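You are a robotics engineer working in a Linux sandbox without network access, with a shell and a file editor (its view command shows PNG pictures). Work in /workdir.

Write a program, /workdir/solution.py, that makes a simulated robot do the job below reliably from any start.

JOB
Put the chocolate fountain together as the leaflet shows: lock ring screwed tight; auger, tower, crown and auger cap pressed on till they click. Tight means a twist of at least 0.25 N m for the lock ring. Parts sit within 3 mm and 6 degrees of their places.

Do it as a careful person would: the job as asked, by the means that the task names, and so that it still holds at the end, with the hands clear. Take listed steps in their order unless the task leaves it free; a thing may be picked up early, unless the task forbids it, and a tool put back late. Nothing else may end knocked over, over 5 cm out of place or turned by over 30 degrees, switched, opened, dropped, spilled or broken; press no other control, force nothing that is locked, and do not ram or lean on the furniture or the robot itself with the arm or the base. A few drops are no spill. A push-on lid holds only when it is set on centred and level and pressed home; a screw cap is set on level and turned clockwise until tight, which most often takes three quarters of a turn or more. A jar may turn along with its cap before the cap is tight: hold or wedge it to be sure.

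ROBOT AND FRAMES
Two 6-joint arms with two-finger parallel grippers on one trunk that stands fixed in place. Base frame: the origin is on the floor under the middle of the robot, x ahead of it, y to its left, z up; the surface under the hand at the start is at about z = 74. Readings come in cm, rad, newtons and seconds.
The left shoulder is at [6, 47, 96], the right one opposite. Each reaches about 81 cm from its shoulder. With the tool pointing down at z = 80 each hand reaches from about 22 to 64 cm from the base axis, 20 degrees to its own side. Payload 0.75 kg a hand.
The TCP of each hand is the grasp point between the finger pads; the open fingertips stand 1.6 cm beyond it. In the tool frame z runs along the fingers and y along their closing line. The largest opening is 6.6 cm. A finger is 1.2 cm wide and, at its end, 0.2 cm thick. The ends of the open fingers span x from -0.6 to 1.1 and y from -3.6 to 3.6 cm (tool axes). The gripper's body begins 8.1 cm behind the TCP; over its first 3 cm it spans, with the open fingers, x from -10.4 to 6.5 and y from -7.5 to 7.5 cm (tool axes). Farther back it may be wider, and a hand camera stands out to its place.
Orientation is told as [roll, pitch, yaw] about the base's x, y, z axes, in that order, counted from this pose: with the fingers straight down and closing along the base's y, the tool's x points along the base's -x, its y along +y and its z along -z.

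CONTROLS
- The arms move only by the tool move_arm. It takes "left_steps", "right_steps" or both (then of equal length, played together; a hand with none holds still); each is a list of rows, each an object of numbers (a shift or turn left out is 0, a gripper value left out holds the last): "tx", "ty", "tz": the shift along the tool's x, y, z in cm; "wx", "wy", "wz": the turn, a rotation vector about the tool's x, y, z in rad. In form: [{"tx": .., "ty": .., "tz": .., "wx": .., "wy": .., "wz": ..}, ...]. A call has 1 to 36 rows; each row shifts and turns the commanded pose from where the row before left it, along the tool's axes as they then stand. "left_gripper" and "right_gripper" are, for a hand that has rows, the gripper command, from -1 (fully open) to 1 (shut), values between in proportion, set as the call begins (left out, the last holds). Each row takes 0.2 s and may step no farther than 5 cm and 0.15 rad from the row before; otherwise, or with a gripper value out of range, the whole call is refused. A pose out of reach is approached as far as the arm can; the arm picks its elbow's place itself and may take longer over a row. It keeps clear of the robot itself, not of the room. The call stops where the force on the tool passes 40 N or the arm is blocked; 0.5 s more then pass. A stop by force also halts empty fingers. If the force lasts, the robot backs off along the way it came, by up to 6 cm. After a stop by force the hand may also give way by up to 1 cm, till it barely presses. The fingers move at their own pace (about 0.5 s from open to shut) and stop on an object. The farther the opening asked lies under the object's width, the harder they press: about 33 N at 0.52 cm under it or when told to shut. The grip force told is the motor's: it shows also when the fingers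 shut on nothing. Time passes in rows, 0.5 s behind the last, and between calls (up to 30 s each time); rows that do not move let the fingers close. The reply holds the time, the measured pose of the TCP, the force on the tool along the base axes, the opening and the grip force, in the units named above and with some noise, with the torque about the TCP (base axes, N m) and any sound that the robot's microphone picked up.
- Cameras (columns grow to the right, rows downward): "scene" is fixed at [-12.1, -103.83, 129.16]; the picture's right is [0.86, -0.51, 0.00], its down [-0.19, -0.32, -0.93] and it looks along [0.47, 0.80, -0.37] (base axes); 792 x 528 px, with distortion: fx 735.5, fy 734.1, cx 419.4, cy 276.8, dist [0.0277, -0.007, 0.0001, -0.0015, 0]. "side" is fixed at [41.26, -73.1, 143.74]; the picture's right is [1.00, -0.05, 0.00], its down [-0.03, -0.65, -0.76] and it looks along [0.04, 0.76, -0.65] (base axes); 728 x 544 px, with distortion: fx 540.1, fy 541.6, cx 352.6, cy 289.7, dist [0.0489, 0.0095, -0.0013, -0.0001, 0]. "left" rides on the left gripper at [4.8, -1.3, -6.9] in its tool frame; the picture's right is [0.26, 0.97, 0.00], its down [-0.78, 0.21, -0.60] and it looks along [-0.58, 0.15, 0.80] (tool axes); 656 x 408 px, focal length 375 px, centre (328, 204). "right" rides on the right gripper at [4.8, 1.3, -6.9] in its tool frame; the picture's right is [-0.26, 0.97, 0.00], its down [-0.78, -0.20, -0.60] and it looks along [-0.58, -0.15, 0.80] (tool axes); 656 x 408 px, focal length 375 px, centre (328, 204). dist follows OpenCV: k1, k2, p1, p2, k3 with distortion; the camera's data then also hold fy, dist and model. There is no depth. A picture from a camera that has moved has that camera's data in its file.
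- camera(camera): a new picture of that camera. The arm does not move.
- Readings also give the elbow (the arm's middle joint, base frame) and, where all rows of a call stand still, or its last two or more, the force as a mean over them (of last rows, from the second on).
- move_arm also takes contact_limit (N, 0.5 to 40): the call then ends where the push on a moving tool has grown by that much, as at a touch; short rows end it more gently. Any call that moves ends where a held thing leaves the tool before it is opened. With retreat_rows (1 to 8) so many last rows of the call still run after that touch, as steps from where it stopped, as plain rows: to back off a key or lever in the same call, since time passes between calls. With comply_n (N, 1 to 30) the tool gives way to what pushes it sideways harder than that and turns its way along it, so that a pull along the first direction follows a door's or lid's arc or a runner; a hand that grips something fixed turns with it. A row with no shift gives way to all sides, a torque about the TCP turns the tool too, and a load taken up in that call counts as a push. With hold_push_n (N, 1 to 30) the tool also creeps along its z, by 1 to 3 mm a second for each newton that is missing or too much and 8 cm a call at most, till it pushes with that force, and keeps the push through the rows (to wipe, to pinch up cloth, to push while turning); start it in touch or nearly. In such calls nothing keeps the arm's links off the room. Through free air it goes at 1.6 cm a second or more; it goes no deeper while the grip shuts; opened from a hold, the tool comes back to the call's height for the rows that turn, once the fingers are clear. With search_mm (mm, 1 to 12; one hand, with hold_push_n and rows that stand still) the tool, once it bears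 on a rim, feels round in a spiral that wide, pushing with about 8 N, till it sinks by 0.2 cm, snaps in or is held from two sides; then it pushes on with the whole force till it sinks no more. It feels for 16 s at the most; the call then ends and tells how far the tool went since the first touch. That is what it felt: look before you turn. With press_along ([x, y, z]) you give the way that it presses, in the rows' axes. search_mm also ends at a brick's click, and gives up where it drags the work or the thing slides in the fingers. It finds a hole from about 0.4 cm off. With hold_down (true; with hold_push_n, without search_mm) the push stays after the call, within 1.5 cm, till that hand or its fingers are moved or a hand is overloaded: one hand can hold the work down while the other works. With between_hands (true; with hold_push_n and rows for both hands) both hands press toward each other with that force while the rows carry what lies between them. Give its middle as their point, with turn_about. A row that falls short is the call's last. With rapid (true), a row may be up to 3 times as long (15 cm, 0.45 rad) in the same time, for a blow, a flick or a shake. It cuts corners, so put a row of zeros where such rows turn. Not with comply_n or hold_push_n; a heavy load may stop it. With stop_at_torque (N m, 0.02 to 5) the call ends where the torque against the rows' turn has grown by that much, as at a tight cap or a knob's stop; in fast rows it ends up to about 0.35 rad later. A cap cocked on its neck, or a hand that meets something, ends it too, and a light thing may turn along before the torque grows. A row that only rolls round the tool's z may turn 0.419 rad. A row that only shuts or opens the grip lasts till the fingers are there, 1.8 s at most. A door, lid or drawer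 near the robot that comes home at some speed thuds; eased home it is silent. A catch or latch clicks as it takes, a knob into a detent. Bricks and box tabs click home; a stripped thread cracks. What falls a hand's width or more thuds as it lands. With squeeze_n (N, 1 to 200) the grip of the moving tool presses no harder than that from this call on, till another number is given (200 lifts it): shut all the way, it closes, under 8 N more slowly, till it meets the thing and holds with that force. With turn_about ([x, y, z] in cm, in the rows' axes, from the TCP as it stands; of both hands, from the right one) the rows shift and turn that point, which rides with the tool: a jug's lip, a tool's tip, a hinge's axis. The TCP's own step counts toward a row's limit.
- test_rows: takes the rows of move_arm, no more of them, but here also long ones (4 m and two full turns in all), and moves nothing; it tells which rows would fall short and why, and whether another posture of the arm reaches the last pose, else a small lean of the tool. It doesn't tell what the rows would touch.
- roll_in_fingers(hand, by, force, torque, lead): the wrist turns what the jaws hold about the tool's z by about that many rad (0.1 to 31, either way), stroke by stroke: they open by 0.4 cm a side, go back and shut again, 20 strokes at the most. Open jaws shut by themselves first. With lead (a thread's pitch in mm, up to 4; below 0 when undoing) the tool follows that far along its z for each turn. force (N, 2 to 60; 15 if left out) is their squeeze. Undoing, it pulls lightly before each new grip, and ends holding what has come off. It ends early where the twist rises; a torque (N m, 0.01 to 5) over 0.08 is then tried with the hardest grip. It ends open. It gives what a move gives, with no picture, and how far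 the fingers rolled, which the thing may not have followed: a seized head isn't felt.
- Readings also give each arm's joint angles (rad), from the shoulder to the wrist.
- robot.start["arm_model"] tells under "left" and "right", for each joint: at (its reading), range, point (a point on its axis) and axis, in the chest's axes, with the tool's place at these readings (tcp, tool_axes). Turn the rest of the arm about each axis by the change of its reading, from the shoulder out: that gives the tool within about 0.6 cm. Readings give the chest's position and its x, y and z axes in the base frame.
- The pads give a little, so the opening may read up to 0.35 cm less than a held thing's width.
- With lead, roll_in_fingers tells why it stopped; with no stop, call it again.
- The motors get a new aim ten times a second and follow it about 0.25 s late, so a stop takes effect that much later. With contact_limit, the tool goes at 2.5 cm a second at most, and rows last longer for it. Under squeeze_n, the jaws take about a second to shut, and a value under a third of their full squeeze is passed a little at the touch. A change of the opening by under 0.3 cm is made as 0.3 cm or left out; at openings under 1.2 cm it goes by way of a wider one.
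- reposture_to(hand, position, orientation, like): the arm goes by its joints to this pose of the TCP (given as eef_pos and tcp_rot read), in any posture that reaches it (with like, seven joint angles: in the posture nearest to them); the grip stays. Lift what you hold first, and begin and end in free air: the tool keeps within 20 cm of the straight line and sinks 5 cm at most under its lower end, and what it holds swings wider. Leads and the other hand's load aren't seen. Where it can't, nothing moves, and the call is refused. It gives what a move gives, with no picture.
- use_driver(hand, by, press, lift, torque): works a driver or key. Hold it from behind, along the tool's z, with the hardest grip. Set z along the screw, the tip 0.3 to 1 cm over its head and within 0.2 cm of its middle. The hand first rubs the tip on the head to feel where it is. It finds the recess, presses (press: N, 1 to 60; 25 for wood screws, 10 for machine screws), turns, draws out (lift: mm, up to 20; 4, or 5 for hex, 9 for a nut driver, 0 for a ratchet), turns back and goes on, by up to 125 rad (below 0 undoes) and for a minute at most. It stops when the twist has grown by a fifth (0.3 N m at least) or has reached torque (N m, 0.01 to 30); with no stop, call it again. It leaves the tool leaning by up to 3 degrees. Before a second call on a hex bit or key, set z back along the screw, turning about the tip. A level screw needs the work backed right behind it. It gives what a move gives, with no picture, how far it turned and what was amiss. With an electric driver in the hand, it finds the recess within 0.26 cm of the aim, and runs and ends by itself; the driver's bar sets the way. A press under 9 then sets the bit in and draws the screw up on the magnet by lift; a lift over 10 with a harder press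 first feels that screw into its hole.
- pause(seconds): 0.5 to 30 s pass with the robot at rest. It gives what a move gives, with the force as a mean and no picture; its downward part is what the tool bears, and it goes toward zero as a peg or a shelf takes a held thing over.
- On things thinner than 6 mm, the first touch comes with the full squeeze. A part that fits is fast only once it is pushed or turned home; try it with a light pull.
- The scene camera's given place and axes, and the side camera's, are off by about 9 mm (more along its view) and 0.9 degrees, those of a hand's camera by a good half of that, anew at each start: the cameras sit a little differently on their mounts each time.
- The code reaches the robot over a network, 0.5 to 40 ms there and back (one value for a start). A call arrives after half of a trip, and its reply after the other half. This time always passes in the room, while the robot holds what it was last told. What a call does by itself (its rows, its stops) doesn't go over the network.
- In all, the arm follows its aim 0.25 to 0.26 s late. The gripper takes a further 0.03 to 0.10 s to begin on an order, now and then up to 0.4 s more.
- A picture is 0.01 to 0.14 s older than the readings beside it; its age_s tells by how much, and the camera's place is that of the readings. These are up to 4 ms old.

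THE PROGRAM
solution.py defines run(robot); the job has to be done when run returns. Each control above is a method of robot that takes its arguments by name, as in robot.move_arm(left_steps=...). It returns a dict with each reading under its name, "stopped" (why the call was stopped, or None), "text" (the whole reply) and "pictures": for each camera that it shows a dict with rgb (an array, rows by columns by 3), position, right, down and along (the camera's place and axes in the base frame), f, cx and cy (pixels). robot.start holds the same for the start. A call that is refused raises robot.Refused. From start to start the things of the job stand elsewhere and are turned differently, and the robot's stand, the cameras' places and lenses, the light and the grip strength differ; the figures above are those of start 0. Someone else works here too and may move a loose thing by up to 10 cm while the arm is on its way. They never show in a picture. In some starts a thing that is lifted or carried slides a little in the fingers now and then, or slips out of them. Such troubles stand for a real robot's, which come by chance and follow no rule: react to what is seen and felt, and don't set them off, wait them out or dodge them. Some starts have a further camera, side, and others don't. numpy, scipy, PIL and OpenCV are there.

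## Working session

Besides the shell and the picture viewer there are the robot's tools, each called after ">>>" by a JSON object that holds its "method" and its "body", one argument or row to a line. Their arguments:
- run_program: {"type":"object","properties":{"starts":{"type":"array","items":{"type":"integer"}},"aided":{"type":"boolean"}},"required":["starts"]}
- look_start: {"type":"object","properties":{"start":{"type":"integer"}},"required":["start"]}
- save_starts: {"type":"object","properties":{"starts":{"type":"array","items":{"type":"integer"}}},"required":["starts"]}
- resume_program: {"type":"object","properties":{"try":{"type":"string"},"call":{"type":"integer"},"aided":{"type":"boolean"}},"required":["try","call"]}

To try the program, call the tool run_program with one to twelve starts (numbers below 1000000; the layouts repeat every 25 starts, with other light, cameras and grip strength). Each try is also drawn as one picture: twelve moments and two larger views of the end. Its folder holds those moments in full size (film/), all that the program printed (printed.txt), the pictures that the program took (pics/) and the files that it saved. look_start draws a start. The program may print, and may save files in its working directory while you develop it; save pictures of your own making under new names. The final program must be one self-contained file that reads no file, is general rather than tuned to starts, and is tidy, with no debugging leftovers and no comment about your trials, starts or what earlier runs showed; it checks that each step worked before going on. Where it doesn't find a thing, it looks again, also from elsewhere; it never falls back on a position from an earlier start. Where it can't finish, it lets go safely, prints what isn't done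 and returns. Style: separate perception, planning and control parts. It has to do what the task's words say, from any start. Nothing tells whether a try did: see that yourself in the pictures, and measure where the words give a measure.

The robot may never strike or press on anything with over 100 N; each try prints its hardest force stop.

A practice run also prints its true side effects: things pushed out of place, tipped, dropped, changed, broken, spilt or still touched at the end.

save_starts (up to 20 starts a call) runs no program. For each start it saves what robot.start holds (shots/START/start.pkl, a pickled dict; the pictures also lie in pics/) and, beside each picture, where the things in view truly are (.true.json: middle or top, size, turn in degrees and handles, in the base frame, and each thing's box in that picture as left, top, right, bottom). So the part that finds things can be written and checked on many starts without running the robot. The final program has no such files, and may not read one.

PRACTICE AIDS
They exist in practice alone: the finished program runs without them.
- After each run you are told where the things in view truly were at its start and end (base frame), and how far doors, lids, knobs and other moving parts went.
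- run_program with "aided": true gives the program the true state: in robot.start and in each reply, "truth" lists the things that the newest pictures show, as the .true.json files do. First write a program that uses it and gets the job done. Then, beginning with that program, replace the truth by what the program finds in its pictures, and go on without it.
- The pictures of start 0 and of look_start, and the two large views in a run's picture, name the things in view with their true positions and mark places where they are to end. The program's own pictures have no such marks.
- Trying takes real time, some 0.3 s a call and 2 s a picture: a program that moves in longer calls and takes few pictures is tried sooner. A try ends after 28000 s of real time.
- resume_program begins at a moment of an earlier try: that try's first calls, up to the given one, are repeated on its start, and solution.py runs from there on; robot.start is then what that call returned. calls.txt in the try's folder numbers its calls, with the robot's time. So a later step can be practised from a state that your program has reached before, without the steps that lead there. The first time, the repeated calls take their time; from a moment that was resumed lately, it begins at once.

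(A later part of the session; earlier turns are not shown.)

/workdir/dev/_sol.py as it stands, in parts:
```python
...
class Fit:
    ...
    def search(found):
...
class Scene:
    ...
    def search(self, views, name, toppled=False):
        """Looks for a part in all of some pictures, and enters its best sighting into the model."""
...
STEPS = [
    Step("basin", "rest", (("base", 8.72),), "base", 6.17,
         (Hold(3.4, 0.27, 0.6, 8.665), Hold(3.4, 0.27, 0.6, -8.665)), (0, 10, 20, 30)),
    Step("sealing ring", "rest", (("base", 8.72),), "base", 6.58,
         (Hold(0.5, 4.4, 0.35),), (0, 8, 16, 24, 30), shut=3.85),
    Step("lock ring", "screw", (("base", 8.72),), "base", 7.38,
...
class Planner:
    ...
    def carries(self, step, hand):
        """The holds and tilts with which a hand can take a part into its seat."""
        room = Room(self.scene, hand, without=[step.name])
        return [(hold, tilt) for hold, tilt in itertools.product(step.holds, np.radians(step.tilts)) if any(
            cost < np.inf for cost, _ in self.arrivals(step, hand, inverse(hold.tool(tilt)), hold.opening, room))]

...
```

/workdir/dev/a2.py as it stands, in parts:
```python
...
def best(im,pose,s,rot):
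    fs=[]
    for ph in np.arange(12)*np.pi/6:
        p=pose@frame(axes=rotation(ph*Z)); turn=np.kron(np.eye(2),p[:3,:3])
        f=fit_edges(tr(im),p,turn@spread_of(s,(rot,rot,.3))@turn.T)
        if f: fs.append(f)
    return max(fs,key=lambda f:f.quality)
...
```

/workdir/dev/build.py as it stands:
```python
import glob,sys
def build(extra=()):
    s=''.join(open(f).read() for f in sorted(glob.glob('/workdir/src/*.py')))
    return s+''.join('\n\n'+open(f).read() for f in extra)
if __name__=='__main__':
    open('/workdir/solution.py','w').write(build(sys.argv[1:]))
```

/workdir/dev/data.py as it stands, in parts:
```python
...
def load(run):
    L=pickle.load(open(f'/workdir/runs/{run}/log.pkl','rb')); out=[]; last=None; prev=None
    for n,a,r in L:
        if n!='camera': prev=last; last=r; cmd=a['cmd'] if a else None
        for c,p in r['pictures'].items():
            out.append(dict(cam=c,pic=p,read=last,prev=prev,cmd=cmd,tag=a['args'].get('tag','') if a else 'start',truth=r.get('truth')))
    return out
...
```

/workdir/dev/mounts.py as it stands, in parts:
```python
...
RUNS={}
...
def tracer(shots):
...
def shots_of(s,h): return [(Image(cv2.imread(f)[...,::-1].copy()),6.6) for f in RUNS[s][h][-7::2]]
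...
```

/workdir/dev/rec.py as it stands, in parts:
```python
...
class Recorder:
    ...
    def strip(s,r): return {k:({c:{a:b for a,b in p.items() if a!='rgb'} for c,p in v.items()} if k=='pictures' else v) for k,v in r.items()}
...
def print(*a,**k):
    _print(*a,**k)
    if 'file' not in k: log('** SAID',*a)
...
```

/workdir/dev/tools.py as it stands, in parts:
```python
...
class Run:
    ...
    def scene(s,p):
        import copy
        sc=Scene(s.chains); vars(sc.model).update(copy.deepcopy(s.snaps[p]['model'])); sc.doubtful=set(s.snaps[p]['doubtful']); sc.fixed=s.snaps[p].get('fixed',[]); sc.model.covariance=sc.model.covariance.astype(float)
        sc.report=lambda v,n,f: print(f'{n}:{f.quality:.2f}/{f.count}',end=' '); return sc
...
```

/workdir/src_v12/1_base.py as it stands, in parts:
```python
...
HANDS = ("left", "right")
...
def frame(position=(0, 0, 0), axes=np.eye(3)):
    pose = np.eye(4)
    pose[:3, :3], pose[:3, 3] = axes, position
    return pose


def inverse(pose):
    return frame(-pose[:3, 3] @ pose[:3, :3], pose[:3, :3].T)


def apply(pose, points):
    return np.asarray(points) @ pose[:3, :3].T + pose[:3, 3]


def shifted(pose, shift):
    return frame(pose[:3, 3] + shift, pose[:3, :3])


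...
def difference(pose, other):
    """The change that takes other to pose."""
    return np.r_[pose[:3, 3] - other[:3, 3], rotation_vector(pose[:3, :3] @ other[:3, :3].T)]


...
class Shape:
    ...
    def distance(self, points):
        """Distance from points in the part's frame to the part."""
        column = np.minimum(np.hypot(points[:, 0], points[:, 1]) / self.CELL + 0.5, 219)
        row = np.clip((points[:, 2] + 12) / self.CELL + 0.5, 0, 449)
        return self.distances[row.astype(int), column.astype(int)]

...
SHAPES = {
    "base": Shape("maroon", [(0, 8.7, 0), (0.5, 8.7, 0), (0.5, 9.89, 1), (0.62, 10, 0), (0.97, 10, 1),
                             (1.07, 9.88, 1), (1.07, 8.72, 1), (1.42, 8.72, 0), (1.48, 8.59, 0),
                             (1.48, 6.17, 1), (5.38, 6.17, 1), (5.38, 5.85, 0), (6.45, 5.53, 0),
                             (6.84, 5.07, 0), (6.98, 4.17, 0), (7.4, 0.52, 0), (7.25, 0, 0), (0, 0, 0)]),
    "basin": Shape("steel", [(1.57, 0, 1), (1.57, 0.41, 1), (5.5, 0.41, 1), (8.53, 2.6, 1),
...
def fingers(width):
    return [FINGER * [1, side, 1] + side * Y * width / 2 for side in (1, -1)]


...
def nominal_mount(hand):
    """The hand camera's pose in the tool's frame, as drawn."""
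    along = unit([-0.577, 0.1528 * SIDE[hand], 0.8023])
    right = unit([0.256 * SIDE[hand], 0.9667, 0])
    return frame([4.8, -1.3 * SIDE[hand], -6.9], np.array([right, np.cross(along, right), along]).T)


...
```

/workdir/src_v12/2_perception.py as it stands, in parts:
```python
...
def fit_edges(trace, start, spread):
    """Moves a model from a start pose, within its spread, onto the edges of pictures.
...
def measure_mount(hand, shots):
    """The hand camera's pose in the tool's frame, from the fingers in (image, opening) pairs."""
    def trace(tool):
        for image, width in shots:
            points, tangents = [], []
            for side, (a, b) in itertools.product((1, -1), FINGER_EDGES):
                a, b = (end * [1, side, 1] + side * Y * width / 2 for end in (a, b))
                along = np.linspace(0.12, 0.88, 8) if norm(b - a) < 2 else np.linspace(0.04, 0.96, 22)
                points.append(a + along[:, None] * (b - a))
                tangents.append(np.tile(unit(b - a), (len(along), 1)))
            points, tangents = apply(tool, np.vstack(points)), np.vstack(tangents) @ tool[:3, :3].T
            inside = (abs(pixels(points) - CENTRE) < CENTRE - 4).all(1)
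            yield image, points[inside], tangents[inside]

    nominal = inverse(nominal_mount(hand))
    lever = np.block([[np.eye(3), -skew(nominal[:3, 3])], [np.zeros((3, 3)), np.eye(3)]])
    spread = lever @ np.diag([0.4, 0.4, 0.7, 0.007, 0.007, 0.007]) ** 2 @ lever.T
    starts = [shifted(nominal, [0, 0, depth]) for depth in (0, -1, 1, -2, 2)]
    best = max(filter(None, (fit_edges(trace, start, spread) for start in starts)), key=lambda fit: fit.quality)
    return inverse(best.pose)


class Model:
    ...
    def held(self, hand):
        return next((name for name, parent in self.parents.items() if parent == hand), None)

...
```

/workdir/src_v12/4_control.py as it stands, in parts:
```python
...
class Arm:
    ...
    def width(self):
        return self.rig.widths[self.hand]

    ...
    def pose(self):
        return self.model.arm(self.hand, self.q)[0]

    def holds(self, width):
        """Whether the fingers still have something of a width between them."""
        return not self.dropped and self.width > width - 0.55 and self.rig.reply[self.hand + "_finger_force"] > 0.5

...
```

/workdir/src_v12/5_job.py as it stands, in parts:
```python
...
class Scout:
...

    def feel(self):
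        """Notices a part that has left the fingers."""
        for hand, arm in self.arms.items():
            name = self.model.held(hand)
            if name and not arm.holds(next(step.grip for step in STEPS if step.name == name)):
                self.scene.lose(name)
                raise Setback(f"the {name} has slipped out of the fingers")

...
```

View /tmp/m130.png

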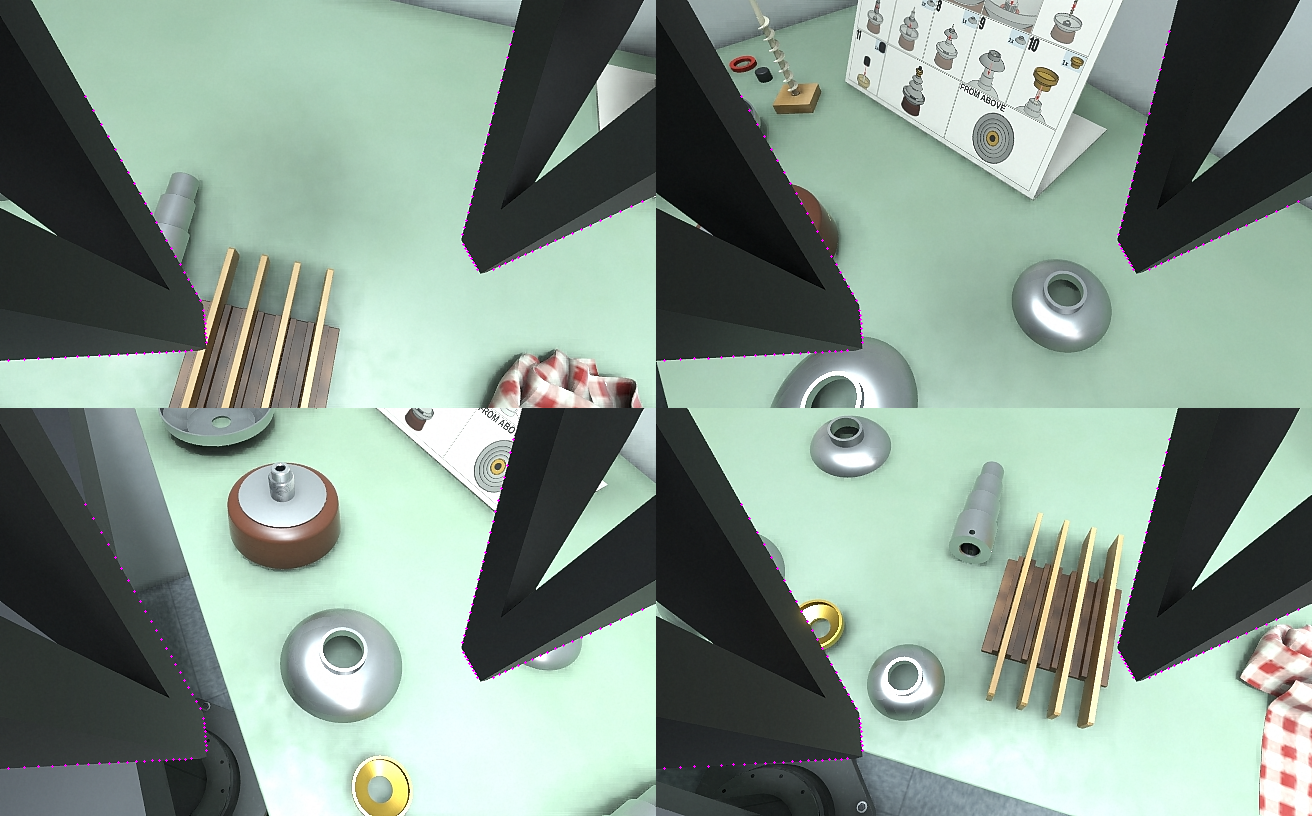

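```bash
cd /workdir; grep -n "holds(" src/*.py; grep -n "def distance" -A9 src/1_base.py; sed -n '/^class Room/,/^class Planner/p' src/3_planning.py | sed -n 14,75p; cat runs/060_start114/printed.txt; cat runs/060_start91/printed.txt; grep -l "slipped out" runs/*/printed.txt; sed -n 792,801p src/2_perception.py
```

```text
src/4_control.py:64:    def holds(self, width):
src/5_job.py:18:            if name and not arm.holds(next(step.grip for step in STEPS if step.name == name)):
src/5_job.py:275:        if not closed or not self.arm.holds(step.grip) or self.arm.width > self.grasp.hold.width + 0.6:
src/5_job.py:525:        if self.model.parents.get(name) in HANDS and not self.arm.holds(step.grip):
155:    def distance(self, points):
156-        """Distance from points in the part's frame to the part."""
157-        column = np.minimum(np.hypot(points[:, 0], points[:, 1]) / self.CELL + 0.5, 219)
158-        row = np.clip((points[:, 2] + 12) / self.CELL + 0.5, 0, 449)
159-        return self.distances[row.astype(int), column.astype(int)]
160-
161-    def contour(self, eye, spacing):
162-        """Points and tangents of the silhouettes and creases that face an eye."""
163-        reach, azimuth = np.hypot(eye[0], eye[1]) + 1e-9, np.arctan2(eye[1], eye[0])
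164-        rows = []
            tool, forearm = self.limbs(OTHER[hand], q)
            clouds += [apply(tool, GRIPPER_POINTS), apply(tool, self.fingers(OPENING))]
            clouds += [forearm + 0.7 * self.THICKNESS * way for way in np.vstack([np.eye(3), -np.eye(3)])]
            if load:
                clouds.append(apply(tool @ model.local(load), SHAPES[load].surface))
        self.other = cKDTree(np.vstack(clouds)) if clouds else None

    @staticmethod
    def fingers(width):
        return np.vstack([FINGER_POINTS * [1, side, 1] + side * Y * width / 2 for side in (1, -1)])

    def limbs(self, hand, q):
        tool, places = self.model.arm(hand, q)
        return tool, places[4] + self.FOREARM * (places[2] - places[4])

    def distance(self, points, but=(), table=True):
        least = self.terrain.distance(points).min()
        if table:
            least = min(least, points[:, 2].min() - TABLE)
        for name, back in self.parts.items():
            if name not in but:
                least = min(least, SHAPES[name].distance(apply(back, points)).min())
        if self.other:
            least = min(least, self.other.query(points, distance_upper_bound=9)[0].min() - 1.5)
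        return least

    def body(self, q):
        """How far the gripper's body and the forearm are from anything."""
        tool, forearm = self.limbs(self.hand, q)
        return min(self.distance(apply(tool, GRIPPER_POINTS)), self.distance(forearm) - self.THICKNESS)

    def clearance(self, q, width):
        """How far the arm, its fingers and what they hold are from anything."""
        points, load = self.fingers(width), self.model.held(self.hand)
        if load:
            points = np.vstack([points, apply(self.model.local(load), SHAPES[load].surface)])
        return min(self.body(q), self.distance(apply(self.model.arm(self.hand, q)[0], points)))


class Planner:
large tier: the right hand has lost its load
The fountain is put together.
sealing ring: the sealing ring has slipped out of the fingers
sealing ring: the sealing ring has slipped out of the fingers
small tier: the small tier needs another grip to reach its seat
The fountain is put together.
runs/022_start2/printed.txt
runs/023_start2/printed.txt
runs/024_start5/printed.txt
runs/025_start8/printed.txt
runs/027_start27/printed.txt
runs/028_start31/printed.txt
runs/028_start35/printed.txt
runs/028_start38/printed.txt
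runs/028_start39/printed.txt
runs/029_start29/printed.txt
runs/030_start29/printed.txt
runs/031_start29/printed.txt
runs/033_start53/printed.txt
runs/033_start57/printed.txt
runs/041_start81/printed.txt
runs/044_start105/printed.txt
runs/046_start18/printed.txt
runs/049_start18/printed.txt
runs/049_start20/printed.txt
runs/050_start47/printed.txt
runs/050_start49/printed.txt
runs/054_start111/printed.txt
runs/060_start91/printed.txt
runs/060_start92/printed.txt
runs/075_start130/printed.txt
    def lose(self, name):
        """Notes that a part has left the fingers."""
        self.model.place(name, None, frame([*self.model.pose(name)[:2, 3], TABLE]), spread_of(0.5, 0.02))
        self.doubtful.add(name)

    def fix(self, name, pose):
        """Notes that a part sits in its place on the fountain."""
        self.model.place(name, "base", pose, spread_of(0.05, 0.004))
        self.fixed.append(name)
```

```bash
cd /workdir; for f in $(grep -l "slipped out" runs/*/log.txt); do echo $f; grep -B12 "SAID.*slipped out" $f | grep -E " w |SAID" | tail -n 40 | awk '/SAID/{print p2" | "p1" => "$0; next}{p2=p1; i=index($0," w "); p1=substr($0,i,60)}' | cut -c1-220; done; python - <<'E'
import glob,re,collections,numpy as np
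W=collections.defaultdict(list)
for f in sorted(glob.glob('/workdir/runs/0[2-7]*/log.txt')):
    L=open(f).read().split('\n'); name=None
    for i,l in enumerate(L):
        if l.startswith('== take '): name=l[8:].strip()
        if l.startswith('== press_from'): name=None
        if l.startswith('    took') and name and ' w ' in L[i+1]:
            W[name].append((float(re.search(r' w ([\d.-]+)',L[i+1]).group(1)),f.split('/')[3]))
for n,v in W.items():
    v.sort(); print(n,len(v),'median',v[len(v)//2][0],[(a,b.replace('_start','_')) for a,b in v[:7]])
E
```

```text
runs/022_start2/log.txt
 w 3.83 0.1 stopped in row 1 (left hand): the held thing lef |  w 3.86 0.0 => ** SAID sealing ring: the sealing ring has slipped out of the fingers
runs/023_start2/log.txt
 w 4.26 33.4 |  w 0.0 25.9 stopped (right hand): the held thing left the to => ** SAID medium tier: the medium tier has slipped out of the fingers
runs/024_start5/log.txt
 w 0.0 25.6 stopped in row 4 (left hand): the held thing lef |  w 0.0 26.3 => ** SAID auger: the auger has slipped out of the fingers
runs/025_start8/log.txt
 w 3.59 32.3 |  w 0.0 25.6 heard: thud stopped (right hand): the held thing => ** SAID small tier: the small tier has slipped out of the fingers
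runs/027_start27/log.txt
 w 4.09 33.1 |  w 0.0 25.5 heard: thud stopped (right hand): the held thing => ** SAID tower: the tower has slipped out of the fingers
runs/028_start31/log.txt
 w 3.6 32.9 |  w 0.0 25.4 stopped (right hand): the held thing left the to => ** SAID small tier: the small tier has slipped out of the fingers
runs/028_start35/log.txt
 w 4.93 30.3 |  w 0.0 21.4 heard: thud stopped (right hand): the held thing => ** SAID large tier: the large tier has slipped out of the fingers
runs/028_start38/log.txt
 w 4.06 33.0 |  w 0.0 25.8 stopped (right hand): the held thing left the to => ** SAID tower: the tower has slipped out of the fingers
runs/028_start39/log.txt
 w 5.26 32.9 |  w 0.0 25.5 heard: thud stopped (right hand): the held thing => ** SAID crown: the crown has slipped out of the fingers
runs/029_start29/log.txt
 w 6.59 0.1 |  w 6.59 0.1 => ** SAID crown: the crown has slipped out of the fingers
 w 6.59 0.1 |  w 6.59 0.0 => ** SAID auger cap: the auger cap has slipped out of the fingers
runs/030_start29/log.txt
 w 6.58 0.1 heard: thud |  w 6.58 0.0 => ** SAID crown: the crown has slipped out of the fingers
 w 6.59 0.1 heard: thud |  w 6.59 0.0 => ** SAID auger cap: the auger cap has slipped out of the fingers
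runs/031_start29/log.txt
 w 6.58 0.0 heard: thud |  w 6.58 0.0 => ** SAID crown: the crown has slipped out of the fingers
 w 6.59 0.0 heard: thud |  w 6.59 0.1 => ** SAID auger cap: the auger cap has slipped out of the fingers
runs/033_start53/log.txt
 w 0.11 32.6 |  w 0.0 25.4 stopped (left hand): the held thing left the too => ** SAID basin: the basin has slipped out of the fingers
runs/033_start57/log.txt
 w 2.35 28.7 |  w 0.0 22.1 heard: thud stopped (left hand): the held thing  => ** SAID auger cap: the auger cap has slipped out of the fingers
runs/041_start81/log.txt
 w 4.92 33.2 |  w 0.0 24.5 stopped (right hand): the held thing left the to => ** SAID large tier: the large tier has slipped out of the fingers
runs/044_start105/log.txt
 w 6.61 0.1 |  w 6.61 0.0 => ** SAID lock ring: the lock ring has slipped out of the fingers
runs/049_start18/log.txt
 w 5.23 33.0 |  w 5.33 0.5 => ** SAID crown: the crown has slipped out of the fingers
runs/049_start20/log.txt
 w 4.86 32.1 |  w 3.87 0.0 heard: thud => ** SAID large tier: the large tier has slipped out of the fingers
runs/075_start130/log.txt
 w 3.16 32.6 |  w 3.16 33.5 => ** SAID small tier: the small tier has slipped out of the fingers
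basin 91 median 0.12 [(0.1, '028_30'), (0.1, '028_36'), (0.1, '033_51'), (0.1, '033_54'), (0.1, '049_22'), (0.1, '073_42'), (0.11, '024_1')]
sealing ring 101 median 3.8 [(3.63, '043_88'), (3.66, '041_81'), (3.66, '042_88'), (3.66, '073_102'), (3.67, '028_32'), (3.67, '033_54'), (3.67, '033_56')]
lock ring 201 median 4.84 [(4.8, '024_6'), (4.8, '026_6'), (4.8, '028_31'), (4.8, '028_31'), (4.8, '040_56'), (4.81, '033_54'), (4.82, '024_6')]
auger 79 median 0.66 [(0.62, '033_51'), (0.62, '075_130'), (0.63, '024_5'), (0.63, '027_26'), (0.64, '033_55'), (0.64, '041_75'), (0.64, '041_78')]
tower 83 median 4.05 [(3.31, '024_5'), (3.31, '025_9'), (3.37, '025_6'), (3.42, '025_10'), (3.42, '025_10'), (3.42, '025_6'), (3.42, '025_6')]
large tier 78 median 4.9 [(4.68, '075_130'), (4.71, '075_130'), (4.84, '049_19'), (4.85, '026_14'), (4.85, '028_36'), (4.85, '028_39'), (4.85, '028_52')]
medium tier 82 median 4.23 [(4.0, '075_130'), (4.15, '075_130'), (4.2, '033_51'), (4.2, '033_61'), (4.2, '042_101'), (4.2, '042_105'), (4.2, '042_86')]
small tier 83 median 3.6 [(3.22, '075_130'), (3.56, '026_8'), (3.56, '033_55'), (3.57, '033_59'), (3.57, '042_86'), (3.58, '024_5'), (3.58, '025_6')]
crown 86 median 5.28 [(5.21, '028_35'), (5.22, '025_10'), (5.22, '027_25'), (5.22, '033_55'), (5.22, '041_75'), (5.22, '042_89'), (5.23, '028_30')]
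auger cap 87 median 2.35 [(2.32, '041_78'), (2.33, '025_8'), (2.33, '026_14'), (2.33, '026_8'), (2.33, '027_28'), (2.33, '027_8'), (2.33, '042_101')]
```

```bash
cd /workdir; python - <<'E'
def sub(f,a,b):
    s=open(f).read(); assert s.count(a)==1,(f,a); open(f,'w').write(s.replace(a,b))
sub('src/2_perception.py','''    starts = [shifted(nominal, [0, 0, depth]) for depth in (0, -1, 1, -2, 2)]
''','''    sideways, depths = (0, -0.5, 0.5), (0, -1, 1, -2, 2)
    starts = [shifted(nominal, shift) for shift in itertools.product(sideways, sideways, depths)]
''')
sub('src/2_perception.py','''    return inverse(best.pose)
''','''    return inverse(fit_edges(trace, best.pose, spread / 4).pose)
''')
sub('src/4_control.py','''    def holds(self, width):
        """Whether the fingers still have something of a width between them."""
        return not self.dropped and self.width > width - 0.55 and''','''    def holds(self, least):
        """Whether the fingers still press on something of at least a width."""
        return not self.dropped and self.width > least and''')
sub('src/5_job.py','''    def feel(self):
        """Notices a part that has left the fingers."""
        for hand, arm in self.arms.items():
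            name = self.model.held(hand)
            if name and not arm.holds(next(step.grip for step in STEPS if step.name == name)):
''','''    def carries(self, name):
        """Whether a part is still in its hand. A narrow grip counts, except where it may be a grip on the fountain."""
        arm, grip = self.arms[self.model.parents[name]], next(step.grip for step in STEPS if step.name == name)
        gap = min(SHAPES[other].distance(apply(inverse(self.model.pose(other)), arm.pose[None, :3, 3]))[0]
                  for other in ["base", *self.scene.fixed])
        return arm.holds(grip - 0.55 if gap < 2 else grip / 2 - 0.2)

    def feel(self):
        """Notices a part that has left the fingers."""
        for name in map(self.model.held, HANDS):
            if name and not self.carries(name):
''')
sub('src/5_job.py','not self.arm.holds(step.grip) or','not self.arm.holds(step.grip - 0.4) or')
sub('src/5_job.py','in HANDS and not self.arm.holds(step.grip):','in HANDS and not scout.carries(name):')
E
grep -n "def shifted" -A4 src/1_base.py; cd dev; cat > m3.py <<'E'
from mounts import *
def one(s):
    out=[]
    for h in HANDS:
        sh=shots_of(s,h); t=time.process_time(); m=measure_mount(h,sh); t=time.process_time()-t
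        q=fit_edges(tracer(sh),inverse(m),1e-10*np.eye(6)).quality
        out.append((s,h,q,difference(inverse(nominal_mount(h))@m,frame()),t))
    return out
if __name__=='__main__':
    res=sum(Pool(2).map(one,sorted(RUNS),1),[]); old=pickle.load(open('mounts_old.pkl','rb')); pickle.dump(res,open('mounts_new.pkl','wb'))
    print('least quality',sorted((round(float(r[2]),2),r[0],r[1]) for r in res)[:4],'time',np.mean([r[4] for r in res]))
    D=np.array([a[3]-b[3] for a,b in zip(res,old) if b[2]>.9])*[1,1,1,57,57,57]
    np.set_printoptions(precision=3); print('change sd',D.std(0),'max',abs(D).max(0))
    print([r[3]*[1,1,1,57,57,57] for r in res if r[0]==130])
E
time python m3.py
```

```text
85:def shifted(pose, shift):
86-    return frame(pose[:3, 3] + shift, pose[:3, :3])
87-
88-
89-def spun(pose, angle):
least quality [(0.98, 40, 'right'), (0.98, 57, 'right'), (0.98, 58, 'right'), (0.98, 63, 'left')] time 2.142345650109889
change sd [0.006 0.003 0.001 0.02  0.036 0.005] max [0.017 0.011 0.004 0.071 0.092 0.015]
[array([-0.453,  0.11 ,  0.667, -0.203,  0.269, -0.485]), array([ 0.451,  0.69 ,  0.683, -0.107, -0.927,  0.367])]
real	3m38.331s
user	6m56.855s
sys	0m10.412s
```

```bash
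cd /workdir/dev; python build.py; cp ../solution.py final_v13.py; awk 'length>120' final_v13.py | wc -l; cp -r ../src ../src_v13; python build.py rec.py
```

```text
0
```

>>> {"method": "run_program", "body": {
  "starts": [130],
  "aided": true
}}

```text
start 130: the program ran to its end; ended at 724 s after 681 calls; force stops 0; side effects: none; picture: runs/076_start130/film.png
truly, at the start (base frame, cm): fountain base middle [38.4, 12.4, 79.0], turned 105.0 degrees; fountain basin middle [36.8, 37.6, 76.0], turned 99.0 degrees; sealing ring middle [48.9, 58.2, 74.4], turned 177.0 degrees; large tier middle [37.0, -8.2, 75.8], turned 97.0 degrees; medium tier middle [60.1, -13.7, 75.5], turned -48.0 degrees; small tier middle [32.1, -31.9, 75.3], turned -102.0 degrees; lock ring middle [31.0, 53.0, 74.7], turned -132.0 degrees; auger middle [52.5, 39.9, 82.8], turned 53.0 degrees; fountain tower middle [54.5, -33.7, 76.2], turned 3.0 degrees; fountain crown middle [34.7, -21.5, 75.3], turned -105.0 degrees; auger cap middle [50.6, 51.1, 74.9], turned 17.0 degrees; auger block middle [52.5, 39.9, 74.9], turned -127.0 degrees; fountain leaflet middle [73.9, 20.8, 87.3], turned -81.0 degrees
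truly, at the end (base frame, cm): fountain base middle [38.4, 12.6, 79.0], turned 106.0 degrees; fountain basin middle [38.4, 12.5, 82.2], turned 76.0 degrees; sealing ring middle [38.4, 12.5, 81.0], turned 123.0 degrees; large tier middle [38.3, 12.6, 86.5], turned 113.0 degrees; medium tier middle [38.4, 12.7, 90.2], turned -18.0 degrees; small tier middle [38.4, 12.6, 93.7], turned 139.0 degrees; lock ring middle [38.4, 12.6, 82.1], turned 178.0 degrees; auger middle [38.4, 12.6, 90.9], turned 23.0 degrees; fountain tower middle [38.4, 12.6, 89.6], turned -89.0 degrees; fountain crown middle [38.4, 12.6, 96.7], turned -107.0 degrees; auger cap middle [38.4, 12.6, 99.1], turned -16.0 degrees; basket slat middle [43.5, -40.7, 76.4], turned 0.0 degrees; basket slat middle [43.5, -43.9, 76.4], turned 0.0 degrees; basket slat middle [43.5, -47.1, 76.4], turned 0.0 degrees; basket slat middle [43.5, -50.3, 76.4], turned 0.0 degrees; slat block middle [43.5, -45.5, 74.9], turned -90.0 degrees
basin: the left hand has lost its load
tower: the right hand has lost its load
The fountain is put together.
```

```bash
cd /workdir; cp dev/final_v13.py solution.py; grep -B2 LIFTED runs/076_start130/log.txt | grep -v '^--' | paste - - - | sed -E 's/.* w ([0-9.]+) .*P[0-9]+ (.*)LIFTED.*shift/w \1 \2/' | cut -c1-120; grep -c "NOT " runs/076_start130/log.txt; grep -E "WRENCH|click" runs/076_start130/log.txt | cut -c1-120
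```

```text
w 0.25 l basin:0.77/88 	     (0.10 -0.09 0.24)
w 3.88 l sealing ring:0.80/323 	     (0.02 0.04 0.15)
w 4.87 l lock ring:0.84/334 	     (0.09 -0.00 0.06)
w 0.65 l auger:0.89/80 	     (-0.09 -0.02 -0.13)
w 3.91 r tower:0.94/395 	     (0.06 -0.01 -0.33)
w 4.9 r large tier:0.72/230 	     (-0.06 0.04 0.05)
w 4.22 r medium tier:0.92/230 	     (-0.00 -0.03 0.02)
w 3.56 r small tier:0.95/227 	     (0.07 -0.00 -0.06)
w 5.24 r crown:0.88/403 	     (-0.10 -0.01 -0.05)
w 2.36 l auger cap:1.00/79 	     (-0.04 -0.01 -0.02)
0
    WRENCH 0.5297117542697245
```

```bash
cd /workdir; grep -n "clicks" src/4_control.py; grep -E "heard" runs/076_start130/log.txt | cut -c1-170; cmp solution.py dev/final_v13.py && echo clean
```

```text
16:        self.model, self.clicks = self.scene.model, 0
21:        self.clicks += any(sound in reply.get("text", "").partition("heard")[2] for sound in ("click", "snap"))
  #301 t=364.8 move l4 (39.57 15.49 97.95) F(2 0 19) T-0.03 w 0.65 32.9 heard: snap
  #394 t=457.1 move r4 (38.30 12.54 88.63) F(4 6 19) T-0.04 w 3.88 31.6 heard: snap
  #611 t=660.1 move l4 (38.87 12.94 98.71) F(2 -2 15) T0.04 w 2.82 0.0 heard: snap
  #666 t=710.3 move l4 (38.40 13.05 101.75) F(1 1 16) T-0.07 w 0.65 0.1 heard: snap
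clean
```

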